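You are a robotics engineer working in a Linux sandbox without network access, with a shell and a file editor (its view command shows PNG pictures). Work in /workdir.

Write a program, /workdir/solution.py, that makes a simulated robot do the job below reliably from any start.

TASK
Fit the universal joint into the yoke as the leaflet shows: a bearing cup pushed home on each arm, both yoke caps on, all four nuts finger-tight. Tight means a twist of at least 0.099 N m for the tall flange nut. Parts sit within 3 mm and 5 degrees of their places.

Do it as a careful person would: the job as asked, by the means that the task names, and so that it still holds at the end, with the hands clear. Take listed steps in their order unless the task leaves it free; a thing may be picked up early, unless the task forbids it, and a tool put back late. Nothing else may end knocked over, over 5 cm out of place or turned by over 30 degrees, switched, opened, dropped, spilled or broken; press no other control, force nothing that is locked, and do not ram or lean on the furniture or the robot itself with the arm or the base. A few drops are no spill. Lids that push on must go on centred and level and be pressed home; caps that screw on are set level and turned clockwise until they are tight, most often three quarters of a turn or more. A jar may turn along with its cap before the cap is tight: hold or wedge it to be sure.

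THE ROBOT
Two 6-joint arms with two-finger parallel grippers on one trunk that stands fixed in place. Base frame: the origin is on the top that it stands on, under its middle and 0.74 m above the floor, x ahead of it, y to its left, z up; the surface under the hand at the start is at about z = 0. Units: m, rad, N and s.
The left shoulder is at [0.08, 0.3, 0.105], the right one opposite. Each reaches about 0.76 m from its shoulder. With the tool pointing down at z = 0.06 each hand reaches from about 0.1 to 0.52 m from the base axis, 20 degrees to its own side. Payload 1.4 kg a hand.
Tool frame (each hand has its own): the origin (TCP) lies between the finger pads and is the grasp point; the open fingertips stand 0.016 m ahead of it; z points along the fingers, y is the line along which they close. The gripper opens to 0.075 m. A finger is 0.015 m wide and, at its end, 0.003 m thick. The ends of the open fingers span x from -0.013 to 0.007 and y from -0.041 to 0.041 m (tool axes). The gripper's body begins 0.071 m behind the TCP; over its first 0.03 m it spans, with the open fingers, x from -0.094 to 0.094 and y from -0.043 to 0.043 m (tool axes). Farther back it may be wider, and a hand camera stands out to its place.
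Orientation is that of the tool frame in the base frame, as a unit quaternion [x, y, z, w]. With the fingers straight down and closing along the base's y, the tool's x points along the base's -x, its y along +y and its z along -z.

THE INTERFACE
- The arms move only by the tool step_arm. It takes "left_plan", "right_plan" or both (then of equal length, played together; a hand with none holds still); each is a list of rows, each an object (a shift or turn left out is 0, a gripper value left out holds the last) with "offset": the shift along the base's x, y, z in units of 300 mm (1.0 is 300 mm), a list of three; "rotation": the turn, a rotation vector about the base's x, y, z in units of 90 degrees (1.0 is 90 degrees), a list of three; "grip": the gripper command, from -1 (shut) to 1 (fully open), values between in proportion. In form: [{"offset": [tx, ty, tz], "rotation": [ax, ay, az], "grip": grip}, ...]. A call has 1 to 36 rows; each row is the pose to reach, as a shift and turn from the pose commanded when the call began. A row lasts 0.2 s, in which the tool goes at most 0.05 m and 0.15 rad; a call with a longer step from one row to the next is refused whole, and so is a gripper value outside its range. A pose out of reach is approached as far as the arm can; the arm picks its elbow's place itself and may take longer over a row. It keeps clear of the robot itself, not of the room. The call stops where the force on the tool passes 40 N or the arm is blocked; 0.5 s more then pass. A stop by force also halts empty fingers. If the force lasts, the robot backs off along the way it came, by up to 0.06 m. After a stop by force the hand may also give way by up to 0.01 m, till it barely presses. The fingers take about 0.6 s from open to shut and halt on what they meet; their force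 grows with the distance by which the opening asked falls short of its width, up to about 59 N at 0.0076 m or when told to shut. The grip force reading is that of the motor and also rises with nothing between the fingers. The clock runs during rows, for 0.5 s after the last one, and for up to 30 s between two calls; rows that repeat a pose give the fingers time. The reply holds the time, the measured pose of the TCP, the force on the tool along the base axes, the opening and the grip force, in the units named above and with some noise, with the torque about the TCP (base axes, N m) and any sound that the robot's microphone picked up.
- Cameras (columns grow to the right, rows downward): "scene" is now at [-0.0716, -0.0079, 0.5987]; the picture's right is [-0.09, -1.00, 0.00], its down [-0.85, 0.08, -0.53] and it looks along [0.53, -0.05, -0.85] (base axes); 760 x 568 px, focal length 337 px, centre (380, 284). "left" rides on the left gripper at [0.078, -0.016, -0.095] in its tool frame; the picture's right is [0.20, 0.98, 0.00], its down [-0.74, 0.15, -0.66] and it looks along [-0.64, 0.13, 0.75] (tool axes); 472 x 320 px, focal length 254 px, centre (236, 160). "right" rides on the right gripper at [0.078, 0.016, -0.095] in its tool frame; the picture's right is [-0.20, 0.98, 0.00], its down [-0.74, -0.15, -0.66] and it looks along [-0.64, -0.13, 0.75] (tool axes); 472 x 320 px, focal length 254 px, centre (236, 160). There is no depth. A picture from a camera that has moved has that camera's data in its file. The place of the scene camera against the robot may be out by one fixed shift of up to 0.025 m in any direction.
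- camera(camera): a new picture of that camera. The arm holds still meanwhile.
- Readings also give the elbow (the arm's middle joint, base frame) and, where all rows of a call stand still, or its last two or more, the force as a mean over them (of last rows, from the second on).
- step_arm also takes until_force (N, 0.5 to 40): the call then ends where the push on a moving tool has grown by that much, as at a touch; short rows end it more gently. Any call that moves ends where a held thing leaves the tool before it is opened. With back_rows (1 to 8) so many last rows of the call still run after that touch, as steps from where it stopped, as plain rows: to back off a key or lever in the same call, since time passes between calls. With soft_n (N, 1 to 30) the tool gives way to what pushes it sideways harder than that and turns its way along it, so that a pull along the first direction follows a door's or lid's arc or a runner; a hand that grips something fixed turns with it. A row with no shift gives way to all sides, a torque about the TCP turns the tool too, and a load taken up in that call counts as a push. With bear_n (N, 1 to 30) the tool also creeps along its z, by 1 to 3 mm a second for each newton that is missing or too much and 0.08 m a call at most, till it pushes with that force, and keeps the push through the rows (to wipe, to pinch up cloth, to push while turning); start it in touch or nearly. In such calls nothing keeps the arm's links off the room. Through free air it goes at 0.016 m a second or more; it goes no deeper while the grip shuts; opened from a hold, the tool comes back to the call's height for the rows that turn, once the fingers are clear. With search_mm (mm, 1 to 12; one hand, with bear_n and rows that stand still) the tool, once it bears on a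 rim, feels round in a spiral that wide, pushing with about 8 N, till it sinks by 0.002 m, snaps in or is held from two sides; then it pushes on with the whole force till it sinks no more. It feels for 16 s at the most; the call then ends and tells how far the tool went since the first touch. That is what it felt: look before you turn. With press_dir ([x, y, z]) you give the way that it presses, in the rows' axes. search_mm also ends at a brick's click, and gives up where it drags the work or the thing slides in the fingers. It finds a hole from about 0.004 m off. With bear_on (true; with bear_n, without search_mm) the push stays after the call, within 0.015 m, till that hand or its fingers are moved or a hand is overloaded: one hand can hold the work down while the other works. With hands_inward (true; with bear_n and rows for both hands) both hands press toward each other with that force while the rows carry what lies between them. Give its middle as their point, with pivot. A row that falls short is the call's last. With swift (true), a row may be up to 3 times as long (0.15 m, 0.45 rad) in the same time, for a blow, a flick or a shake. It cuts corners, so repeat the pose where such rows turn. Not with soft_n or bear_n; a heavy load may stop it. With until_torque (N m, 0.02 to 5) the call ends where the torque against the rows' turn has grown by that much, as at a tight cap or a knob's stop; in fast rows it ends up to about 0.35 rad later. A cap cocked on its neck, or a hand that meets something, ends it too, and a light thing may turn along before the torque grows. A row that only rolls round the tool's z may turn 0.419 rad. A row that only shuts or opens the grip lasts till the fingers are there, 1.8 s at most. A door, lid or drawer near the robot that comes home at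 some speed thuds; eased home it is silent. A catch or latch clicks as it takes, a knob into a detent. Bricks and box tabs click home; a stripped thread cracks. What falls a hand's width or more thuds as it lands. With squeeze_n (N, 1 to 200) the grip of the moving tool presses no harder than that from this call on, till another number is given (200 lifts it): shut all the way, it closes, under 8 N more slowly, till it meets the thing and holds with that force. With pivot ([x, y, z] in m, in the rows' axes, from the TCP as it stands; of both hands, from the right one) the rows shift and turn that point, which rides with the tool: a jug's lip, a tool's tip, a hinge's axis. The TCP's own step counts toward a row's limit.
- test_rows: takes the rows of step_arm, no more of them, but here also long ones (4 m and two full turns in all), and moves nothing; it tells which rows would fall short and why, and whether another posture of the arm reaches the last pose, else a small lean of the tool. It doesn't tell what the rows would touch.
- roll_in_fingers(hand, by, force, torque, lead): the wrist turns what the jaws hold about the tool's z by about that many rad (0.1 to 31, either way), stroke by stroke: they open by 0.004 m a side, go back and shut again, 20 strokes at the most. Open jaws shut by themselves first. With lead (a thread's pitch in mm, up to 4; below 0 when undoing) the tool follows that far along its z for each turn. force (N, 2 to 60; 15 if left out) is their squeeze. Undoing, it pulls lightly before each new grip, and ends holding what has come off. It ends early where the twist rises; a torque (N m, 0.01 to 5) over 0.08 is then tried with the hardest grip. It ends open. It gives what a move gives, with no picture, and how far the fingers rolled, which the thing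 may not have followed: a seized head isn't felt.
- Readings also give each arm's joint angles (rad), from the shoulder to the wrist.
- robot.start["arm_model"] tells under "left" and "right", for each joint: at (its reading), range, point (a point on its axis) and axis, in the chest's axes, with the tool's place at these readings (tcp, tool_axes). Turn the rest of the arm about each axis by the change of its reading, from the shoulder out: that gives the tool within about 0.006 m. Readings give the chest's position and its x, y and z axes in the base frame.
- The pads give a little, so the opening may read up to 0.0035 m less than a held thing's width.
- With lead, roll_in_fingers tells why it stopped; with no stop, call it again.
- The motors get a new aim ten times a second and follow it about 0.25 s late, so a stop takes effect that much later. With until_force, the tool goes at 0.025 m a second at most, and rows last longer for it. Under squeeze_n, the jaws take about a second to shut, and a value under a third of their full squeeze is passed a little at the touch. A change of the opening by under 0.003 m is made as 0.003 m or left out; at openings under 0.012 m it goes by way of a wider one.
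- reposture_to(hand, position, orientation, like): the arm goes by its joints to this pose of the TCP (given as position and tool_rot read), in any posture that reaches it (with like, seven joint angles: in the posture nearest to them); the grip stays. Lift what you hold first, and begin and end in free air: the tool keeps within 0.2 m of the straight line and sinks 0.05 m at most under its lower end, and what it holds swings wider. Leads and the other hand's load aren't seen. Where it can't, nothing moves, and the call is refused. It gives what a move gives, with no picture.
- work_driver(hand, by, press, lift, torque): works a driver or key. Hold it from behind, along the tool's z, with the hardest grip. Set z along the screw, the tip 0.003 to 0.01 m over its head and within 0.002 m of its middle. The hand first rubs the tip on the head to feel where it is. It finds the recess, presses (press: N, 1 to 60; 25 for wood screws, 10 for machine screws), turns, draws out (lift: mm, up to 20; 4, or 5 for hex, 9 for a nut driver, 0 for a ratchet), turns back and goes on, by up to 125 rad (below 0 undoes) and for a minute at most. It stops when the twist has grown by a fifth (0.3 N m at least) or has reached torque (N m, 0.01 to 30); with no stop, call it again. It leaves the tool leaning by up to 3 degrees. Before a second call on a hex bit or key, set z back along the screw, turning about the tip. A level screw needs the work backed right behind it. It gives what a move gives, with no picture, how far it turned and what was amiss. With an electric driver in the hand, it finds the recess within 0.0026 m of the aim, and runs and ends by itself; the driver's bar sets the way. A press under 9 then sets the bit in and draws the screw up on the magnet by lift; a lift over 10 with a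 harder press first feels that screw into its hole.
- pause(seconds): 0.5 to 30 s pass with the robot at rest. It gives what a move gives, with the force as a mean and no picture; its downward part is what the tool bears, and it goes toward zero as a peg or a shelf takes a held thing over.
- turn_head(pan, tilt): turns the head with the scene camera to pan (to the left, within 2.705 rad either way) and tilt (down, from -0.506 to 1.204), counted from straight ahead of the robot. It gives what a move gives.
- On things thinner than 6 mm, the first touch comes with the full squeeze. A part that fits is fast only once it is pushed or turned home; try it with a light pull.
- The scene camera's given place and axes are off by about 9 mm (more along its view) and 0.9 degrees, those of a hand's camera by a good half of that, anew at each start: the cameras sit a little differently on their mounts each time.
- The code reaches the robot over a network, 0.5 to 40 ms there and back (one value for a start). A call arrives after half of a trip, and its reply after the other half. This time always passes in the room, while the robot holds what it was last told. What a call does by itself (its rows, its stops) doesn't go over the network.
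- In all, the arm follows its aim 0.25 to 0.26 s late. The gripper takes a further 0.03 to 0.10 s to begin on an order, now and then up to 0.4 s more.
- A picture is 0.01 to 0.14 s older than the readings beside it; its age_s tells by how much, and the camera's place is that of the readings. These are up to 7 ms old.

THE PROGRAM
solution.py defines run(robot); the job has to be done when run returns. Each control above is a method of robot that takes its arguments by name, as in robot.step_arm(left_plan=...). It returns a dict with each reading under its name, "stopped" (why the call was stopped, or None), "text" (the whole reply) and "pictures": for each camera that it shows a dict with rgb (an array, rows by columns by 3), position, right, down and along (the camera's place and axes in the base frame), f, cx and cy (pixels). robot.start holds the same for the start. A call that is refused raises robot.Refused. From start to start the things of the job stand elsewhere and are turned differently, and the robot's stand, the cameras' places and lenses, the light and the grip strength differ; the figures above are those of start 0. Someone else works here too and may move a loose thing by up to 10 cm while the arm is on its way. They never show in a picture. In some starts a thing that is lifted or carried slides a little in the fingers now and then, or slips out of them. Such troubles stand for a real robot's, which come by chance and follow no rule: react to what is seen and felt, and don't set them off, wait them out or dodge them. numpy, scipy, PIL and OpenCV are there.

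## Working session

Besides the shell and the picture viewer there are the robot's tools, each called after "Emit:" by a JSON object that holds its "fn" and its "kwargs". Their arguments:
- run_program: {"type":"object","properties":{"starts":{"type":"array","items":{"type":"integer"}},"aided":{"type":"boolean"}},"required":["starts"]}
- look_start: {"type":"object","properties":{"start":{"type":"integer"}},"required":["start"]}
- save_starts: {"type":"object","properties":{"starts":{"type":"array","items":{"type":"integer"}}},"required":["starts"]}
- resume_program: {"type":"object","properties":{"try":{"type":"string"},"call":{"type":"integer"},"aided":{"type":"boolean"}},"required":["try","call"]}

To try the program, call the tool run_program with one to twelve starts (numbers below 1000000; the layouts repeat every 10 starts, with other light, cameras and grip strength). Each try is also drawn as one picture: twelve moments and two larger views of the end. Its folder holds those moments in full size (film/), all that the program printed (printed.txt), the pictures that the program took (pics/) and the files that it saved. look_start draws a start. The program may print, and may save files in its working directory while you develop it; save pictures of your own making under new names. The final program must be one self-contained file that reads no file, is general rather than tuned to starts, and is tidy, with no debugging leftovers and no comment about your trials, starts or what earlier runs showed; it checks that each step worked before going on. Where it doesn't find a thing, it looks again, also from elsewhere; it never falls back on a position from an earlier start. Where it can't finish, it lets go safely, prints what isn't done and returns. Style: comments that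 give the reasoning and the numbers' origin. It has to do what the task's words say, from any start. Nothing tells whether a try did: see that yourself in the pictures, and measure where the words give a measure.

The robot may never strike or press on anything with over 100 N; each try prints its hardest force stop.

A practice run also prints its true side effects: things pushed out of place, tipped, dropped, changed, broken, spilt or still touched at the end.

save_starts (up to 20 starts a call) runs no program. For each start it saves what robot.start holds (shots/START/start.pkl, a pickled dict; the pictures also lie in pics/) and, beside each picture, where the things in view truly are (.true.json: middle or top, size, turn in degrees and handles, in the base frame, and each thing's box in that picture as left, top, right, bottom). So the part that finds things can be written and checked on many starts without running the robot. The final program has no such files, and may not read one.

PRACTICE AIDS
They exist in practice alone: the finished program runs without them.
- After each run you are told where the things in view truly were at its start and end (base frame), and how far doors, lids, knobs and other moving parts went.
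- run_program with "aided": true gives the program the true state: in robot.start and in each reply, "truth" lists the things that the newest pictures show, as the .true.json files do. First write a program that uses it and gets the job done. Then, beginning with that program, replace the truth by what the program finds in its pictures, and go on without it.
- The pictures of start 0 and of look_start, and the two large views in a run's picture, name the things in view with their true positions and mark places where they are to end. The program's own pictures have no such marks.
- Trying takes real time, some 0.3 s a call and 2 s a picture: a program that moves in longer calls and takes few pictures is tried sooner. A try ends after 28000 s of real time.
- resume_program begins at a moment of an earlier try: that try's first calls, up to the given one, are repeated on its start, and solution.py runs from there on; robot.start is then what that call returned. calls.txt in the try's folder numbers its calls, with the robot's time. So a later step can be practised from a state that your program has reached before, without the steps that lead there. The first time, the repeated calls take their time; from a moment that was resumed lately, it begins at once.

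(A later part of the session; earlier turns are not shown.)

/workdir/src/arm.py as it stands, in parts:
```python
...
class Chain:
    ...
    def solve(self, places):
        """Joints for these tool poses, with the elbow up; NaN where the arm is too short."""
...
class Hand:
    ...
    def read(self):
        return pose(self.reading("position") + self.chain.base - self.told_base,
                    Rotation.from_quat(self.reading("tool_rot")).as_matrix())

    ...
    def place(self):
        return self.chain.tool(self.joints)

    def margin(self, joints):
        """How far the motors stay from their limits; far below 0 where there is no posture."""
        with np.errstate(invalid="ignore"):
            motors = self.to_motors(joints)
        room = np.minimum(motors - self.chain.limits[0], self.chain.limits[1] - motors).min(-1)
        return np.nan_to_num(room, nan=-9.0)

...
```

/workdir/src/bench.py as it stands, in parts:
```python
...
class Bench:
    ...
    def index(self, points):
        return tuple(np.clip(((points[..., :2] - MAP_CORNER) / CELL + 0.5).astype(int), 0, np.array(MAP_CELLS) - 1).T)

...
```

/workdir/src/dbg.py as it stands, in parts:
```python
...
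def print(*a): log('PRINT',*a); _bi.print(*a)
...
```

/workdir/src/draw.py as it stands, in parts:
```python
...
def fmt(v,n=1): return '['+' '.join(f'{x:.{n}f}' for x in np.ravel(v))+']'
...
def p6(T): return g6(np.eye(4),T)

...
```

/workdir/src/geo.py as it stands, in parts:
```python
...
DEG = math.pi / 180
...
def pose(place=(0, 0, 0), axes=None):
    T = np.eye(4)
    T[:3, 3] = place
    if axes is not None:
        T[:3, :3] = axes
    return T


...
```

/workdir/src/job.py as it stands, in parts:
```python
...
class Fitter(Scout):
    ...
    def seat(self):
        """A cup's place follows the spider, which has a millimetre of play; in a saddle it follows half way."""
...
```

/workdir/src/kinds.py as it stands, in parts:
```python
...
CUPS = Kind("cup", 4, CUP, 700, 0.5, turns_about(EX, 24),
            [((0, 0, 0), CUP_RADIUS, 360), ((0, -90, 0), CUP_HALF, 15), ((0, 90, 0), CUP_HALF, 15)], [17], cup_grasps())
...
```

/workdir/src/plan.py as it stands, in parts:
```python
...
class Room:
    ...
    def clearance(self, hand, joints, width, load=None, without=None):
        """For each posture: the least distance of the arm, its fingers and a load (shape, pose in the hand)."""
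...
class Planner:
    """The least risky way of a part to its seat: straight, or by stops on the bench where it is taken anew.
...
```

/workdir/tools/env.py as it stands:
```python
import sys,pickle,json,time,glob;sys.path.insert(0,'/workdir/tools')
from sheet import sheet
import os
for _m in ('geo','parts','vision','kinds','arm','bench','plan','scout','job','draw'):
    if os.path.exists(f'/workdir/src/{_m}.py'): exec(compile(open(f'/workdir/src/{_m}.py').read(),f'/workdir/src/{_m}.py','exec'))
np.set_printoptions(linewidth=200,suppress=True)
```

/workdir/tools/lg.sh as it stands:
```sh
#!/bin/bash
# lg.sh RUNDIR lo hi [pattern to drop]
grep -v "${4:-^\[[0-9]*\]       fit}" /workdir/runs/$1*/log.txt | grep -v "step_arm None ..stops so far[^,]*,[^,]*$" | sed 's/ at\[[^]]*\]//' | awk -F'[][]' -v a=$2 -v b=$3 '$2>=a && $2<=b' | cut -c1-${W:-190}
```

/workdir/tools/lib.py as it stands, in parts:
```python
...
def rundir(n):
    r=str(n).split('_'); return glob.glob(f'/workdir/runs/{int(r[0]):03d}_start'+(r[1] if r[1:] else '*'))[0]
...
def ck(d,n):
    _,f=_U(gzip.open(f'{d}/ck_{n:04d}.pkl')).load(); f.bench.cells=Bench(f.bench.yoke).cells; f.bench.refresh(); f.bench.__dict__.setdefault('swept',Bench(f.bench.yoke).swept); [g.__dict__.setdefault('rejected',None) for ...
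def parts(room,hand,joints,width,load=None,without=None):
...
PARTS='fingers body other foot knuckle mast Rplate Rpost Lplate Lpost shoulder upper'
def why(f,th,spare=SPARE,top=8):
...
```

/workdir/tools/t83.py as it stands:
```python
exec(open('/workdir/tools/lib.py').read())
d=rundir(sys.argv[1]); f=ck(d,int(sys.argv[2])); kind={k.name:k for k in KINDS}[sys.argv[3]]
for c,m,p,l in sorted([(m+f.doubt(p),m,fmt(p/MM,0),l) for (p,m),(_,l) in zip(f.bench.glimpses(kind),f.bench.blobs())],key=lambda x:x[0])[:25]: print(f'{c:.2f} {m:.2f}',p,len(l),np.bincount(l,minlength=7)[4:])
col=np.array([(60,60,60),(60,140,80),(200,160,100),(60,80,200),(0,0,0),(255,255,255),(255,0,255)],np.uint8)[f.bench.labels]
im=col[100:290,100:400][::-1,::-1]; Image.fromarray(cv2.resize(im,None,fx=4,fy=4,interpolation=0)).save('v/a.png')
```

```bash
cd /workdir && cat src/kinds.py && cat src/dbg.py
```

```text
# ---------------------------------------------------------------- how the parts lie and are held

SIGHT = np.array([-0.6, 0, 0.8])        # from a hand's camera to its fingertips, in the tool's axes


def hanging(yaw, pitch=0.0):
    """Axes of a tool that points down, its camera looking toward yaw; pitch leans the fingers that way."""
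    return turn(yaw * EZ) @ turn(-pitch * EY) @ np.diag([-1.0, 1, -1])


def finger_points(width):
    one = FINGER_SKIN + width / 2 * EY
    return np.vstack([one, one * [1, -1, 1]])


class Grasps:
    """Poses of the tool in a part's frame, the part's width between the pads, and what speaks against each."""

    def __init__(self, entries):
        self.poses, self.widths, self.costs = (np.array(column, float) for column in zip(*entries))

    def tilted(self, angle):
        """The same with the part turned about the line between the pads."""
        return Grasps(zip([spin(angle * T[:3, 1]) @ T for T in self.poses], self.widths, self.costs))


def pinches(yaw, contacts, pitches=range(0, 360, 10), spots=((0, 12), (3.5, 12.6), (-3.5, 12.6))):
    """Tool poses that put a spot of the pads, 3 to 4 mm inside their edge, on a point of the part."""
    return [pose(np.array(contact) * MM - axes @ (x, 0, z) * MM, axes) for contact in contacts for x, z in spots
            for axes in (hanging(yaw * DEG, pitch * DEG) for pitch in pitches)]


def on_pads(tool, first, last):
    """How many mm of a part's x axis, between two marks, lie well inside the pads."""
    x, _, z = carry(inverse(tool), np.outer(np.arange(first, last + 0.1, 0.2), EX) * MM).T / MM
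    return 0.2 * np.sum((np.abs(x) < 6) & (z < 14.8))


def cup_grasps():
    """The pads touch a cup along a line, which has to be long enough even where the hand is a millimetre off.

    A cup that the camera sees end on shows poorly how it sits in the fingers.
    """
    for T in pinches(0, [(x, 0, 0) for x in (-6.3, -4.5, -2, 3)]):
        covered = on_pads(T, 1 - CUP_HALF, CUP_HALF - CUP_SEAL)
        if covered > 3.9:
            end_on = abs(T[0, :3] @ SIGHT) > math.cos(22 * DEG)
            yield T, 2 * CUP_RADIUS * MM, 6 / covered - 0.4 + 0.8 * end_on


def cap_grasps():
    """Across the bridge or a leg; or end to end, which leaves the fingers only 4 mm a side to spare.

    A cap that the camera sees end on, or that is held far from its middle, shows poorly how it sits.
    """
    for x, z, cost in ((0, 6.3, 0.0), (19, 3, 0.15), (-19, 3, 0.15)):
        for T in pinches(0, [(x, 0, z)]):
            yield T, 16 * MM, cost + 1.2 * (T[0, :3] @ SIGHT) ** 8
    for T in pinches(90, [(0, 0, 0)]):
        yield T, 66 * MM, 0.8


def nut_grasps():
    """By two flats, or less well by two corners; 1.5 mm above the middle the tips stay off the flange."""
    for yaw, width, cost in ((0, 13, 0.0), (90, 15, 1.0)):
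        for T in pinches(yaw, [(0, 0, 1.5)]):
            yield T, width * MM, cost + 0.3 * (1 + T[2, 2])


def spider_grasps():
    """Only a leaning pad's corner gets down to the hub between two arms.

    Held by an arm, it may droop. There the fingers have to stay off the shoulder, which is thicker up to 24 mm out.
    """
    shoulder = grid((18, 22, 25.5), [0], (-4, 0, 4)) * MM
    for T in pinches(0, [(x, 0, 0) for x in (32.5, 34.5, 36.5)], spots=[(0, 11)]):
        covered = on_pads(T, 24, ARM_END - 1.6)
        if covered > 7 and FINGERS[1].distance(carry(inverse(T), shoulder) + 0.0015 * EY).min() > 0:
            yield T, 16 * MM, 20 / covered
    for pitch in (35, 40, 45):
        for T in pinches(45, [(-0.7, -0.7, 3)], [pitch], [(7, 15.8)]):
            yield T, 34 * MM, abs(pitch - 40) / 20


def pushes():
    """Poses of the shut fingers with their tips, and nothing else, against the plane x = 0 from behind."""
    skin = finger_points(0)
    for lean, azimuth, twist in grid((0, 20, 40, 55, 65, 80), range(0, 360, 30), range(0, 360, 30)) * DEG:
        axes = turn(azimuth * EX) @ hanging(0, math.pi / 2 - lean) @ turn(twist * EZ)
        points = skin @ axes.T
        foremost = points[:, 0] > points[:, 0].max() - 0.5 * MM
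        if skin[foremost, 2].min() > 15 * MM:
            yield pose(-points[foremost].mean(0), axes)


def shoves():
    """Poses of the shut fingers with their tips over the origin and their lowest point on the plane z = 0."""
    for yaw, pitch, lean in grid(range(0, 360, 15), range(-40, 61, 10), range(-45, 46, 15)) * DEG:
        tool = pose(axes=hanging(yaw, pitch) @ turn(lean * EX)) @ pose(-FINGER_SKIN[0] * EZ)
        yield pose(-carry(tool, finger_points(0))[:, 2].min() * EZ) @ tool


class Kind:
    """A kind of part. Each rest is (turn vector in degrees, height in mm, degrees of yaw after which it repeats).

    Put down leaning by one of the tilts, half of what would topple it, it still falls on the face meant.
    In the last rest it may be found turned about its own z by one of the rolls.
    """

    def __init__(self, name, count, shape, area, weight, symmetries, rests, tilts, grasps, rolls=()):
        self.name, self.count, self.shape = name, count, shape
        self.weight = weight            # N, from its volume in steel
        self.area = area * MM * MM      # what it covers of the bench
        self.tilts = [0.0] + [sign * tilt * DEG for tilt in tilts for sign in (1, -1)]
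        self.symmetries, self.grasps = np.array(symmetries), Grasps(grasps)
        self.rests = [(pose(height * MM * EZ, turn(np.array(vector) * DEG)), period * DEG) for vector, height, period in rests]
        self.looks = self.rests + [(self.rests[-1][0] @ spin(roll * DEG * EZ), self.rests[-1][1]) for roll in rolls]

    def at_rest(self, place):
        """The rest on the bare bench that is nearest to a pose."""
        options = [(rest, place @ symmetry) for rest, _ in self.rests for symmetry in self.symmetries]
        rest, place = max(options, key=lambda option: option[0][2, :3] @ option[1][2, :3])
        return lying_at(place[:3, 3] * [1, 1, 0], turn_vector(place[:3, :3] @ rest[:3, :3].T)[2]) @ rest


def turns_about(axis, count):
    return [spin(2 * math.pi * k / count * axis) for k in range(count)]


SPIDERS = Kind("spider", 1, SPIDER, 2800, 2.8, [a @ b for a in turns_about(EZ, 4) for b in turns_about(EX, 2)],
               [((0, 0, 0), 12, 90)], [], spider_grasps())
CUPS = Kind("cup", 4, CUP, 700, 0.5, turns_about(EX, 24),
            [((0, 0, 0), CUP_RADIUS, 360), ((0, -90, 0), CUP_HALF, 15), ((0, 90, 0), CUP_HALF, 15)], [17], cup_grasps())
CAPS = Kind("cap", 2, CAP, 1700, 1.0, turns_about(EZ, 2),
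            [((0, 0, 0), CAP_HEIGHT / 2, 180), ((180, 0, 0), CAP_HEIGHT / 2, 180), ((90, 0, 0), 8, 360)], [20], cap_grasps())
NUTS = Kind("nut", 4, NUT, 280, 0.1, turns_about(EZ, 6),
            [((0, 0, 0), NUT_HEIGHT / 2, 60), ((180, 0, 0), NUT_HEIGHT / 2, 60), ((93, 0, 0), 7.3, 360)], [15, 28],
            nut_grasps(), rolls=[-20, 20])
KINDS, PUSHES, SHOVES = (SPIDERS, CAPS, CUPS, NUTS), np.array(list(pushes())), np.array(list(shoves()))


# ---- development only: logs, overlays, checkpoints
import time as _time, traceback as _tb, builtins as _bi
class _P(_pk.Pickler):
    def persistent_id(s,o):
        if o is s.robot: return ('robot',)
        if isinstance(o,type) and globals().get(o.__name__) is o and o.__module__==__name__: return ('g',o.__name__)
        if isinstance(o,(Shape,Kind)):
            for k in ('YOKE','SPIDER','CUP','CAP','NUT','CRADLE','LEAFLET','SPIDERS','CUPS','CAPS','NUTS'):
                if globals()[k] is o: return ('g',k)
            for k,v in FINGERS.items():
                if v is o: return ('f',k)
class _U(_pk.Unpickler):
    def persistent_load(s,i): return s.robot if i[0]=='robot' else globals()[i[1]] if i[0]=='g' else FINGERS[i[1]]
CALLS=[0];_F=[None];_T0=_time.time();_cur=[None]
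_out=open('log.txt','w')
def log(*a): _bi.print(f'[{CALLS[0]}]',*a,file=_out,flush=True)
def print(*a): log('PRINT',*a); _bi.print(*a)
def keep(f):
    import gzip
    f.link.rgb=f.link.shot=None; pl,f.planner=f.planner,None; pics=f.link.now.pop('pictures',None); cells=f.bench.cells; f.bench.cells=None; lay=f.bench.layers; f.bench.layers=None
    with gzip.open(f'ck_{CALLS[0]:04d}.pkl','wb') as o:
        p=_P(o);p.robot=f.link.robot;p.dump((CALLS[0],f))
    f.planner=pl; f.bench.cells=cells; f.bench.layers=lay
    if pics: f.link.now['pictures']=pics
def restore(path,robot):
    import gzip
    with gzip.open(path,'rb') as o:
        u=_U(o);u.robot=robot;CALLS[0],f=u.load()
    f.bench.cells=Bench(f.bench.yoke).cells; f.bench.refresh(); _F[0]=f; f.bench.__dict__.setdefault('swept',Bench(f.bench.yoke).swept)
    f.__dict__.setdefault('searched',[]); f.room.__dict__.setdefault('stoppages',[]); f.room.__dict__.setdefault('chance',np.random.default_rng(0))
    for g in f.goals: g.__dict__.setdefault('rejected',None)
    if f.goals and not f.goals[0].thing: f.goals[0].rejected=next((t for t in f.bench.loose if t.place[2,3]>0.05),None)
    if not hasattr(f.bench,'firm'):
        f.bench.firm=[g.thing for g in f.goals if g.done and g.kind in (CAPS,NUTS)]
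        for g in f.goals:
            if g.done and g.kind is CAPS: g.thing.place=g.seat
    return f
def _name(sh): return next((k for k in ('YOKE','SPIDER','CUP','CAP','NUT') if globals()[k] is sh),'fingers')
def _flush():
    c=_cur[0]
    if c is None: return
    n,pic,rgb,fits,tag=c; _cur[0]=None
    items=[(sh,pic.camera@T) for sh,(T,m) in fits.items()]
    im=draw(pic,items,2,rgb=rgb); cv2.putText(im,f'{n} {tag} '+' '.join(f'{_name(sh)[:3]}{m.share:.2f}' for sh,(T,m) in fits.items()),(3,20),0,0.8,(255,255,0),2)
    cv2.imwrite(f'd{n:04d}.jpg',im[:,:,::-1],[1,88])
_do=Link.do;_tag=['']
def _logged(self,control,**k):
    r=_do(self,control,**k);CALLS[0]+=1
    if control=='camera': self.shot=dict(r['pictures'][k['camera']]); self.rgb=self.shot['rgb']
    else:
        extra=[l for l in r['text'].split('\n') if l and not l.startswith(('left_','right_','chest','head','t:','left joints allow','right joints allow','stops so far'))]
        if extra or r['stopped']: log('   ',control,r['stopped'],extra)
    return r
Link.do=_logged
_look=Hand.look
def _look2(self,*a,**k):
    _flush(); pic=_look(self,*a,**k); _cur[0]=(CALLS[0],pic,self.link.rgb,{},self.side[0]+' '+_tag[0])
    with open(f'p{CALLS[0]:04d}.pkl','wb') as o: _pk.dump(dict(side=self.side,camera=pic.camera,tool=pic.tool,mount=self.mount,width=self.width,tint=pic.bench_tint,truth=self.link.now.get('truth'),motors=pic.motors,shot={**self.link.shot,'rgb':cv2.imencode('.png',self.link.rgb)[1]}),o)
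    return pic
Hand.look=_look2
_fit=Picture.fit
def _fit2(self,pieces,start,expected,*a,**k):
    m=_fit(self,pieces,start,expected,*a,**k); c=_cur[0]
    if c and c[1] is self and pieces[0][0] not in FINGERS.values():
        sh=pieces[0][0]
        if sh not in c[3] or m.share>c[3][sh][1].share: c[3][sh]=(inverse(self.camera)@m.place,m)
        if _tag[0] not in ('inspect','confirm') or sh is YOKE:
            e=AXIS if sh is YOKE else np.eye(4)
            if not(sh is YOKE and _tag[0]=='calibrate'): log(f'      fit {_name(sh)} {m.share:.2f} n{m.count}',g6(expected@e,m.place@e))
    return m
Picture.fit=_fit2
_LAY={0:(0.225,-0.12),1:(0.225,-0.12),2:(0.274,-0.095),3:(0.227,-0.193),4:(0.275,-0.045),5:(0.275,-0.045),7:(0.275,-0.045),8:(0.275,-0.045),6:(0.225,-0.195),9:(0.275,-0.145)}
def _shift(f):
    y=f.bench.yoke[:2,3]; return np.r_[y-min(map(np.array,_LAY.values()),key=lambda p:size(p-y)),0]
def true_near(f,name,p):
    ts=[t for t in f.link.now.get('truth') or [] if t['name'].endswith(name)]
    if not ts: return ''
    t=min(ts,key=lambda t:size(t['centre']+_shift(f)-p))
    return f"truth {fmt((t['centre']+_shift(f)-p)*1e3,0)} y{t['yaw']} t{t['tilt']}"
def yo(T): return p6(inverse(_F[0].bench.yoke)@T)
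def _d(x):
    if isinstance(x,Hand): return x.side
    if isinstance(x,Goal): return x.name
    if isinstance(x,Kind): return x.name
    if isinstance(x,Thing): return f'{x.kind.name}{p6(x.place)} '+true_near(_F[0],x.kind.name,x.place[:3,3])
    if isinstance(x,Choice): return f'Choice({x.cost:.1f} {x.hand and x.hand.side} w={x.width} short={x.short} '+(f'grasp{p6(x.grasp)}' if x.grasp is not None else '')+(f' place{p6(x.place)}' if x.place is not None else '')+')'
    if isinstance(x,np.ndarray): return p6(x) if x.shape==(4,4) else fmt(x*1e3) if x.size<=12 else 'array'
    if isinstance(x,float): return f'{x:.4f}'
    return '' if isinstance(x,(Picture,list)) or x is None else str(x)
def trace(cls,name,tag=False,after=None,before=None,args=True):
    old=getattr(cls,name)
    def new(self,*a,**k):
        t=_time.process_time(); was=_tag[0]
        if before: before(self,*a)
        if tag: _tag[0]=name; log(f'> {name}',*map(_d,a),f't={_F[0].link.now["t"]} real={_time.time()-_T0:.0f}')
        try: r=old(self,*a,**k)
        finally: _tag[0]=was
        if not tag: log(f'   {name}',*(map(_d,a) if args else ()),'->',_d(r),f'({_time.process_time()-t:.1f}s)',after(self,r,*a) if after else '')
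        elif after: log(f'< {name}',after(self,r,*a))
        return r
    setattr(cls,name,new)
def _state(h,*a): return f'at{p6(h.place)} w={h.width*1e3:.1f} g={h.reading("gripper_force")} F={h.reading("ft_force")} M={h.reading("torque")}'
def _map(f,*a): cv2.imwrite(f'm{CALLS[0]:04d}.png',mapimg(f.bench)[0:660,50:950,::-1]); return ''
for _n in ('pick','put','finish'): trace(Fitter,_n,True,before=lambda f,*a:keep(f))
for _n in ('shove','insert','put_down','push','screw','check','visit','rescan','park','achieve','line_up'): trace(Fitter,_n,True)
trace(Fitter,'work_in',True,after=lambda f,r,*a:_d(r))
trace(Fitter,'survey',True,after=lambda f,r:_map(f)+p6(f.bench.yoke)+' leaflet '+' '.join(p6(T) for _,T in f.bench.leaflet))
trace(Fitter,'inspect',True,after=_map);trace(Fitter,'confirm',True)
trace(Fitter,'calibrate',True,after=lambda f,r,h:_map(f)+f'errors {fmt(h.errors/DEG)} base {fmt((h.chain.base-h.told_base)*1e3)} true {fmt(_shift(f)*1e3)} mount {g6(h.told_mount,h.mount)} {h.mount_share:.2f}')
trace(Bench,'identify');trace(Planner,'shove');trace(Planner,'put',args=False);trace(Fitter,'find')
_pp=Planner.pick
def _pp2(s,t,place=None):
    r=_pp(s,t,place)
    if place is None and t in s.room.bench.loose: log('   pick',_d(t),'->',_d(r))
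    return r
Planner.pick=_pp2
def _merit(cls,name,fn):
    old=getattr(cls,name)
    def new(*a,**k):
        r=old(*a,**k); fn(r,*a); return r
    setattr(cls,name,new)
_merit(Bench,'locate',lambda r,*a:_tag[0]=='pick' and log(f'      locate merit {r[0]:.2f}'))
_merit(Picture,'shows_through',lambda r,pic,sh,T,others:log(f'      through {r:.2f} score {pic.slide(pic.template(single(sh),T,others),0)[0]:.2f} along {abs(unit((T-pic.camera)[:3,3])@_F[0].way_out):.2f}'))
trace(Fitter,'relocate',args=False,after=lambda f,r,pic,t,*a:true_near(f,t.kind.name,r[:3,3]))
def _rel(f,T): return fmt(((T-f.seat)[:3,3]@f.seat[:3,:3])*1e3)
trace(Fitter,'watch',args=False,after=lambda f,r:f'{"" if r.tied else "UNTIED "}held{g6(f.taken,f.held.place)} off seat{_rel(f,r.tool@f.held.place)} '+true_near(f,f.held.kind.name,(r.tool@f.held.place)[:3,3]))
trace(Fitter,'measure',args=False,after=lambda f,r,*a:('' if r is None else f'off seat{_rel(f,r)} ')+true_near(f,f.goal.kind.name,(f.seat if r is None else r)[:3,3]))
trace(Hand,'glide',args=False,after=lambda h,r,*a:f'miss{g6(a[-1],h.place)} '+_state(h))
trace(Hand,'open_to',after=_state);trace(Hand,'press',args=False,after=lambda h,r,*a:f'{size(a[1]):.1f}N miss{g6(a[0],h.place)} '+_state(h))
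trace(Room,'travel',args=False,after=lambda s,r,h,q,*a:f'{h.side} miss{g6(h.chain.tool(q),h.place)} q={fmt(h.joints/DEG,0)} '+_state(h))
_run0=Hand.run
def _run2(h,*a,**k):
    q=h.joints; r=_run0(h,*a,**k)
    if 'until_torque' in k: log(f'   turn {r} by {(h.joints[5]-q[5])/DEG:.0f}',_state(h))
    return r
Hand.run=_run2
_init=Fitter.__init__
def _init2(f,robot):
    if RESUME: f.__dict__.update(restore(RESUME,robot).__dict__); f.link.now.update(robot.start)
    else: _init(f,robot)
    _F[0]=f
Fitter.__init__=_init2
_achieve=Fitter.achieve
def _achieve2(f,g):
    if f.goals.index(g)>=UNTIL: raise Trouble('enough')
    _achieve(f,g)
Fitter.achieve=_achieve2
_run=run
def run(robot):
    try: _run(robot)
    except Exception: print(_tb.format_exc())
    _flush(); log('end t',_F[0].link.now['t'],f'real {_time.time()-_T0:.0f} cpu {_time.process_time():.0f}')
```

```bash
cd /workdir && cat > v/t90.py <<'E'
exec(open('/workdir/tools/lib.py').read())
d=rundir('47_53')
f=ck(d,269)
th=[t for t in f.bench.loose if t.kind is CUPS][0]
why(f,th,top=5)
b=f.bench
i,j=b.index(th.place[None,:3,3]); i=i[0]; j=j[0]
for r in range(i+16,i-17,-1): print(''.join('?.w_DLs'[b.labels[r,c]] if not b.walls[r,c] else '#' for c in range(j+22,j-23,-1)))
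print(b.layers[0][0][i,j], [p6(T) for _,T in b.leaflet])
E
python3 v/t90.py; W=220 tools/lg.sh 047_start53 230 246; python3 tools/t83.py 47_53 269 CUPS | head
```

```text
fingers body other foot knuckle mast Rplate Rpost Lplate Lpost shoulder upper
right 727
   [3 57 396 443 429 405 255 247 594 626 243 178] [-9 33 82 64 -0 -54] 0.027
   [3 66 416 450 434 398 239 239 611 643 234 186] [-21 23 97 59 -0 115] 0.027
   [3 57 395 443 429 405 256 247 593 626 244 178] [-9 33 82 65 -0 -53] 0.027
   [3 66 417 450 434 397 236 238 612 644 233 187] [-21 23 98 59 -0 114] 0.027
   [3 57 397 444 429 404 252 246 595 627 242 180] [-10 33 83 64 -0 -54] 0.027
left 0
..............................wsssww.......w?
.............................wwwswwww........
.............................wwwwwwww........
............................wwwwwwwwww.......
...........................wwwwwwwwwwww......
.........................wwwwwwwwwwwwwww.....
........................wwwwwwwwwwwwwwwww....
.......................wwwwwwwwwwwwwwwwwww...
.............LLLL.....wwwwwwwwwwwwwwwwwwwww..
............LDLLLLL..wwwwwwwwwwwwwwwwwwwwwww.
............LLLLLLwwwwwwwwwwwwwwwwwwwwwwwwwww
............LLLLLwwwwwwwwwwwwwwwwwwwwwwwwwwww
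............LLLLwwwwwwwwwwwwwwwwwwwwwwwwwwwww
..............Lwwwwwwwwwwwwwwwwwwwwwwwwwwwwww
................wwwwwwwwwwwwwwwwwwwwwwwwwwwww
...............wwwwwwwwwwwwwwwwwwwwwwwwwwwwww
..............wwwwwwwwwwwwwwwwwwwwwwwwwwwwwww
............wwwwwwwwwwwwwwwwwwwwwwwwwwwwwwwww
...........wwwwwwwwwwwwwwwwwwwwwwwwwwwwwwwwww
..........wwwwwwwwwwwwwwwwwwwwwwwwwwwwwwwwwww
.........wwwwwwwwwwwwwwwwwwwwwwwwwwwwwwwwwwww
.........wwwwwwwwwwwwwwwwwwwwwwwwwwwwwwwwwwww
........wwwwwwwwwwwwwwwwwwwwwwwwwwwwwwwwwwwww
......wwwwwwwwwwwwwwwwwwwwwwwwwwwwwwwwwwwwwww
.....wwwwwwwwwwwwwwwwwwwwwwwwwwwwwwwwwwwwwwww
....wwwwwwwwwwwwwwwwwwwwwwwwwwwwwwwwwwwwwwwww
..sswwwwwwwwwwwwwwwwwwwwwwwwwwwwwwwwwwwwwwwww
ssswwwwwwwwwwwwwwwwwwwwwwwwwwwwwwwwwwwwwwwwww
.wwwwwwwwwwwwwwwwwwwwwwwwwwwwwwwwwwwwwwwwwwww
wwwwwwwwwwwwwwwwwwwwwwwwwwwwwwwwwwwwwwwwwwww.
wwwwwwwwwwwwwwwwwwwwwwwwwwwwwwwwwwwwwwwwww...
wwwwwwwwwwwwwwwwwwwwwwwwwwwwwwwwwwwwwwwww....
wwwwwwwwwwwwwwwwwwwwwwwwwwwwwwwwwwwwwwww.....
0.41530082 ['[465.7 9.5 0.0 0.0 0.0 -40.0]']
[230]       through 0.34 score 0.32 along 0.09
[230]    measure -> [233.7 -188.9 66.4 0.6 0.2 -135.4] (0.1s) off seat[-0.1 -0.5 0.1] truth [1 4 -0] y135.0 t90
[230] > achieve the cup of the second free arm t=487.1 real=875
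[230] > pick t=487.1 real=877
[230] > inspect [236.1 -189.4 8.0] cup 0.0000 t=487.1 real=877
[230] > visit [236.1 -189.4 8.0] t=487.1 real=877
[231]    travel ->  (0.1s) right miss[1.9 -0.5 -0.9 0.4 -0.3 -0.1] q=[31 -6 106 79 -0 52] w=75.0 g=0.2 F=[3.0, 1.5, 1.0] M=[-0.03, -0.06, 0.03]
[232]    identify  [240.2 -200.3 8.0] cup 0.0000 ->  (0.8s) 
[232]    identify  [276.6 -93.5 17.5] -> cap[298.5 -100.1 9.5 0.0 0.0 25.6] truth [-1 5 1] y-154.0 t0 (3.0s) 
[232] < inspect 
[232] > inspect [538.1 -333.7 8.0] cup 0.0040 t=491.2 real=889
[232] > visit [538.1 -333.7 8.0] t=491.2 real=889
[233]    travel ->  (0.2s) right miss[-1.3 1.8 1.3 0.1 0.3 0.0] q=[-11 32 82 48 -7 70] w=75.0 g=0.0 F=[-4.6, -0.1, -0.3] M=[-0.05, 0.06, 0.03]
[234]    identify  [527.3 -339.7 8.0] cup 0.0040 -> nut[525.7 -337.6 6.5 0.0 0.0 45.5] truth [6 13 0] y-164.0 t0 (3.1s) 
[234]    identify  [493.0 -375.4 17.5] ->  (1.9s) 
[234] < inspect 
[234] > rescan [210.7 -211.0 -0.0] t=500.9 real=910
[236] > inspect [468.1 -439.7 8.0] cup 0.0080 t=509.5 real=918
[236] > visit [468.1 -439.7 8.0] t=509.5 real=918
[237]    travel ->  (0.1s) right miss[0.5 0.1 -0.9 0.5 -0.7 -0.4] q=[-16 34 74 61 10 44] w=75.0 g=0.1 F=[-5.2, 2.3, -0.6] M=[0.06, -0.08, 0.0]
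[238]    identify  [439.9 -429.4 8.0] cup 0.0080 -> cup[423.7 -418.8 21.3 0.0 0.0 43.0] truth [8 13 -0] y-45.0 t90 (3.4s) 
[238] < inspect 
[238]    find cup [210.7 -211.0 -0.0] -> cup[423.7 -418.8 21.3 0.0 0.0 43.0] truth [8 13 -0] y-45.0 t90 (18.3s) 
[238]    pick cup[423.7 -418.8 21.3 0.0 0.0 43.0] truth [8 13 -0] y-45.0 t90 -> Choice(inf right w=0.027 short=None grasp[-6.3 0.0 12.0 0.0 180.0 0.0])
[238]    shove cup[423.7 -418.8 21.3 0.0 0.0 43.0] truth [8 13 -0] y-45.0 t90 Choice(inf right w=0.027 short=None grasp[-6.3 0.0 12.0 0.0 180.0 0.0]) -> Choice(inf right w=0.027 short=None grasp[-6.3 0.0 12.0 0.0 180.0 0
[238] > inspect [423.7 -418.8 21.3] cup t=512.4 real=930
[238] > visit [423.7 -418.8 21.3] t=512.4 real=930
[239]    travel ->  (0.1s) right miss[-1.9 -2.3 -0.5 -0.3 0.8 0.2] q=[-29 23 91 56 -16 32] w=75.0 g=0.1 F=[3.2, -1.9, 1.0] M=[0.02, 0.03, -0.04]
[240]    identify  [449.7 -429.3 8.0] cup 0.0000 -> cup[424.1 -416.4 21.3 0.0 0.0 43.5] truth [8 10 -0] y-45.0 t90 (3.3s) 
[240] < inspect 
[240] PRINT Working on the cup of the second free arm: there is no way to take the cup.
[240] > pick t=520.9 real=944
[240]    find cup [210.7 -211.0 -0.0] -> cup[424.1 -416.4 21.3 0.0 0.0 43.5] truth [8 10 -0] y-45.0 t90 (0.0s) 
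[240]    pick cup[424.1 -416.4 21.3 0.0 0.0 43.5] truth [8 10 -0] y-45.0 t90 -> Choice(inf right w=0.027 short=None grasp[-6.3 0.0 12.0 0.0 180.0 0.0])
[240]    shove cup[424.1 -416.4 21.3 0.0 0.0 43.5] truth [8 10 -0] y-45.0 t90 Choice(inf right w=0.027 short=None grasp[-6.3 0.0 12.0 0.0 180.0 0.0]) -> Choice(inf right w=0.027 short=None grasp[-6.3 0.0 12.0 0.0 180.0 0
[240] > inspect [424.1 -416.4 21.3] cup t=520.9 real=947
[240] > visit [424.1 -416.4 21.3] t=520.9 real=947
[241]    travel ->  (0.1s) right miss[2.1 2.5 0.9 -0.1 -0.7 0.5] q=[-22 23 88 68 -0 97] w=75.0 g=0.1 F=[-1.5, 0.1, -0.6] M=[0.03, -0.07, 0.0]
[242]    identify  [430.9 -418.2 8.0] cup 0.0000 -> cup[424.4 -415.9 21.3 0.0 0.0 42.6] truth [7 10 -0] y-45.0 t90 (3.5s) 
[242] < inspect 
[242] PRINT Working on the cup of the second free arm: there is no way to take the cup.
[242] > pick t=532.4 real=962
[242]    find cup [210.7 -211.0 -0.0] -> cup[424.4 -415.9 21.3 0.0 0.0 42.6] truth [7 10 -0] y-45.0 t90 (0.0s) 
[242]    pick cup[424.4 -415.9 21.3 0.0 0.0 42.6] truth [7 10 -0] y-45.0 t90 -> Choice(inf right w=0.027 short=None grasp[-6.3 0.0 12.0 0.0 180.0 0.0])
[242]    shove cup[424.4 -415.9 21.3 0.0 0.0 42.6] truth [7 10 -0] y-45.0 t90 Choice(inf right w=0.027 short=None grasp[-6.3 0.0 12.0 0.0 180.0 0.0]) -> Choice(inf right w=0.027 short=None grasp[-6.3 0.0 12.0 0.0 180.0 0
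[242] > inspect [424.4 -415.9 21.3] cup t=532.4 real=965
[242] > visit [424.4 -415.9 21.3] t=532.4 real=965
[244]    travel ->  (0.2s) right miss[-2.4 -1.8 -0.8 -0.0 -0.2 -0.4] q=[-15 26 82 73 -15 -95] w=75.0 g=0.0 F=[-3.8, -0.2, -2.1] M=[-0.02, -0.02, -0.01]
[245]    identify  [433.2 -393.7 8.0] cup 0.0000 -> cup[425.2 -415.6 21.3 0.0 0.0 44.3] truth [7 10 -0] y-45.0 t90 (3.1s) 
[245] < inspect 
[245] PRINT Working on the cup of the second free arm: there is no way to take the cup.
[245] > pick t=551.6 real=988
[245]    find cup [210.7 -211.0 -0.0] -> cup[425.2 -415.6 21.3 0.0 0.0 44.3] truth [7 10 -0] y-45.0 t90 (0.0s) 
[245]    pick cup[425.2 -415.6 21.3 0.0 0.0 44.3] truth [7 10 -0] y-45.0 t90 -> Choice(inf right w=0.027 short=None grasp[-6.3 0.0 12.0 0.0 180.0 0.0])
[245]    shove cup[425.2 -415.6 21.3 0.0 0.0 44.3] truth [7 10 -0] y-45.0 t90 Choice(inf right w=0.027 short=None grasp[-6.3 0.0 12.0 0.0 180.0 0.0]) -> Choice(inf right w=0.027 short=None grasp[-6.3 0.0 12.0 0.0 180.0 0
[245] > inspect [425.2 -415.6 21.3] cup t=551.6 real=992
[245] > visit [425.2 -415.6 21.3] t=551.6 real=992
[246]    travel ->  (0.1s) right miss[1.4 0.5 -2.5 0.5 -0.1 0.6] q=[-19 -6 111 53 -11 -75] w=75.0 g=0.1 F=[4.9, -0.7, 0.7] M=[0.07, 0.03, 0.04]Traceback (most recent call last):
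  File "/workdir/tools/t83.py", line 2, in <module>
    d=rundir(sys.argv[1]); f=ck(d,int(sys.argv[2])); kind={k.name:k for k in KINDS}[sys.argv[3]]
                                                          ~~~~~~~~~~~~~~~~~~~~~~~~~^^^^^^^^^^^^^
KeyError: 'CUPS'
```

```bash
cd /workdir && cat tools/t82.py; cat > v/t90.py <<'E'
exec(open('/workdir/tools/lib.py').read())
d=rundir('47_53')
f=ck(d,240)
g=f.goal
print(g.name,p6(f.seat),p6(f.bench.yoke),[ (h.side,h.calibrated,fmt(h.chain.base*1e3),fmt(h.errors/DEG),fmt(h.home/DEG,0)) for h in f.hands])
P=Planner(f.room,g,f.seat)
print({h.side:np.sort(v)[:5] for h,v in P.direct.items()})
print(PARTS)
for h in f.hands:
    G=g.kind.grasps; holds=(f.seat@g.kind.symmetries@G.poses[:,None]).reshape(-1,4,4)
    for dist in (0.006,0.02):
        T=pose(f.way_out*dist)@holds
        q=h.chain.solve(T); m=h.margin(q); ok=(m>0.0)&(holds[:,2,2]<-0.45)&(abs(holds[:,2,1])<0.55)
        if not ok.any(): print(h.side,dist,'none'); continue
        c=parts(f.room,h,q[ok],0.033); cl=f.room.clearance(h,q[ok],0.033)
        o=np.argsort(-np.minimum(cl,m[ok]*0.02))[:6]
        print(h.side,dist,ok.sum())
        for k in o: print('  ',fmt(c[k],0),round(cl[k]*1e3,1),round(m[ok][k],2),fmt(q[ok][k]/DEG,0))
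E
python3 v/t90.py
```

```text
exec(open('/workdir/tools/lib.py').read())
for r in ('44_30','44_31','44_42','44_33','44_34','44_39','43_26'):
    d=rundir(r); cks=sorted(int(x[-8:-4]) for x in glob.glob(d+'/ck_*.pkl')); seen=set()
    for c in cks:
        f=ck(d,c); g=next((g for g in f.goals if not g.done),None); f.goal=g
        if g is None or g.kind is CAPS: break
        if g.kind is not CUPS or g.name in seen or not all(h.calibrated for h in f.hands) and 0: continue
        seen.add(g.name); p=Planner(f.room,g,f.seat); out=[]
        for h in f.hands:
            k=np.argsort(p.direct[h])[:4]; out.append(h.side[0]+f' n{np.isfinite(p.direct[h]).sum()} '+' '.join(f'{p.direct[h][i]:.1f}@{math.degrees(math.atan2(CUPS.grasps.poses[i][0,2],-CUPS.grasps.poses[i][2,2])):.0f}' for i in k))
        print(r,g.name[-14:],' | '.join(out))
the cup of the second free arm [187.7 -234.3 66.3 0.0 0.0 44.3] [210.7 -211.0 -0.0 0.0 0.0 -45.8] [('right', True, '[48.6 -321.0 0.0]', '[-2.1 -0.5 0.4 1.2 -2.2 0.3 -0.0 1.7 1.4 3.2 0.0 -0.0]', '[-30 25 61 82 -0 0]'), ('left', True, '[41.5 285.0 0.0]', '[-0.3 0.4 0.3 -1.3 -0.3 -6.1 -0.0 0.2 -0.6 -0.2 0.0 -0.0]', '[-30 -10 74 87 2 -11]')]
{'right': array([inf, inf, inf, inf, inf]), 'left': array([inf, inf, inf, inf, inf])}
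fingers body other foot knuckle mast Rplate Rpost Lplate Lpost shoulder upper
right 0.006 693
   [2 33 258 208 210 223 72 16 357 410 1 1] 1.1 0.49 [33 -24 133 61 -2 -11]
   [1 30 250 208 210 223 70 36 351 406 21 9] 0.6 0.39 [34 -15 128 67 -0 -10]
   [1 30 254 208 210 223 64 32 354 409 18 4] 0.6 0.38 [34 -17 129 67 -0 -10]
   [0 17 236 206 209 222 65 56 346 403 41 15] 0.4 0.3 [35 -6 124 72 2 -9]
   [0 19 235 207 210 222 66 58 346 403 42 16] 0.4 0.29 [35 -6 123 72 2 -9]
   [0 30 249 208 210 223 70 36 351 406 21 9] 0.4 0.39 [34 -15 128 67 -0 -10]
right 0.02 740
   [2 26 353 217 231 250 57 25 411 465 10 10] 1.6 0.27 [3 -12 131 74 -29 -42]
   [1 17 241 206 209 222 61 52 348 405 37 11] 0.6 0.29 [35 -7 125 72 2 -9]
   [1 19 246 206 209 222 56 49 350 408 35 7] 0.6 0.28 [35 -9 126 73 2 -9]
   [0 30 254 208 210 223 65 32 354 409 18 5] 0.4 0.38 [34 -17 129 67 -0 -10]
   [1 30 258 208 210 223 59 28 356 411 15 0] 0.3 0.37 [33 -18 130 68 -0 -11]
   [0 25 352 216 231 249 58 26 410 465 10 10] 0.2 0.27 [3 -12 131 74 -29 -42]
left 0.006 451
   [1 8 88 212 219 178 81 104 260 251 379 198] 0.7 0.49 [-64 49 52 58 47 63]
   [0 8 29 214 196 166 73 89 245 246 385 178] -0.1 0.1 [-65 59 33 81 19 -110]
   [-0 16 67 212 198 160 78 92 249 247 380 187] -0.3 0.29 [-67 56 37 70 37 63]
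   [-0 16 38 175 172 115 47 41 269 248 353 204] -0.3 0.88 [-79 34 79 32 1 61]
   [-0 10 83 212 218 175 77 99 259 251 380 198] -0.3 0.5 [-64 50 51 58 47 62]
   [-0 11 79 211 217 173 74 94 259 251 382 198] -0.3 0.51 [-65 50 51 58 46 62]
left 0.02 426
   [3 12 41 175 172 122 49 49 270 246 343 208] 3.3 0.86 [-77 31 85 24 12 62]
   [2 17 48 207 181 147 65 78 240 243 385 185] 2.2 0.12 [-69 61 27 74 36 61]
   [2 17 46 205 179 145 63 77 239 243 386 184] 2.4 0.11 [-69 61 26 74 36 60]
   [3 12 33 195 198 140 59 54 264 251 374 197] 1.9 0.64 [-74 43 60 50 19 61]
   [2 12 43 175 172 123 50 51 270 246 342 208] 1.7 0.86 [-77 31 85 24 12 63]
   [2 17 50 210 184 148 66 80 241 244 385 185] 1.7 0.15 [-69 60 29 73 36 61]
```

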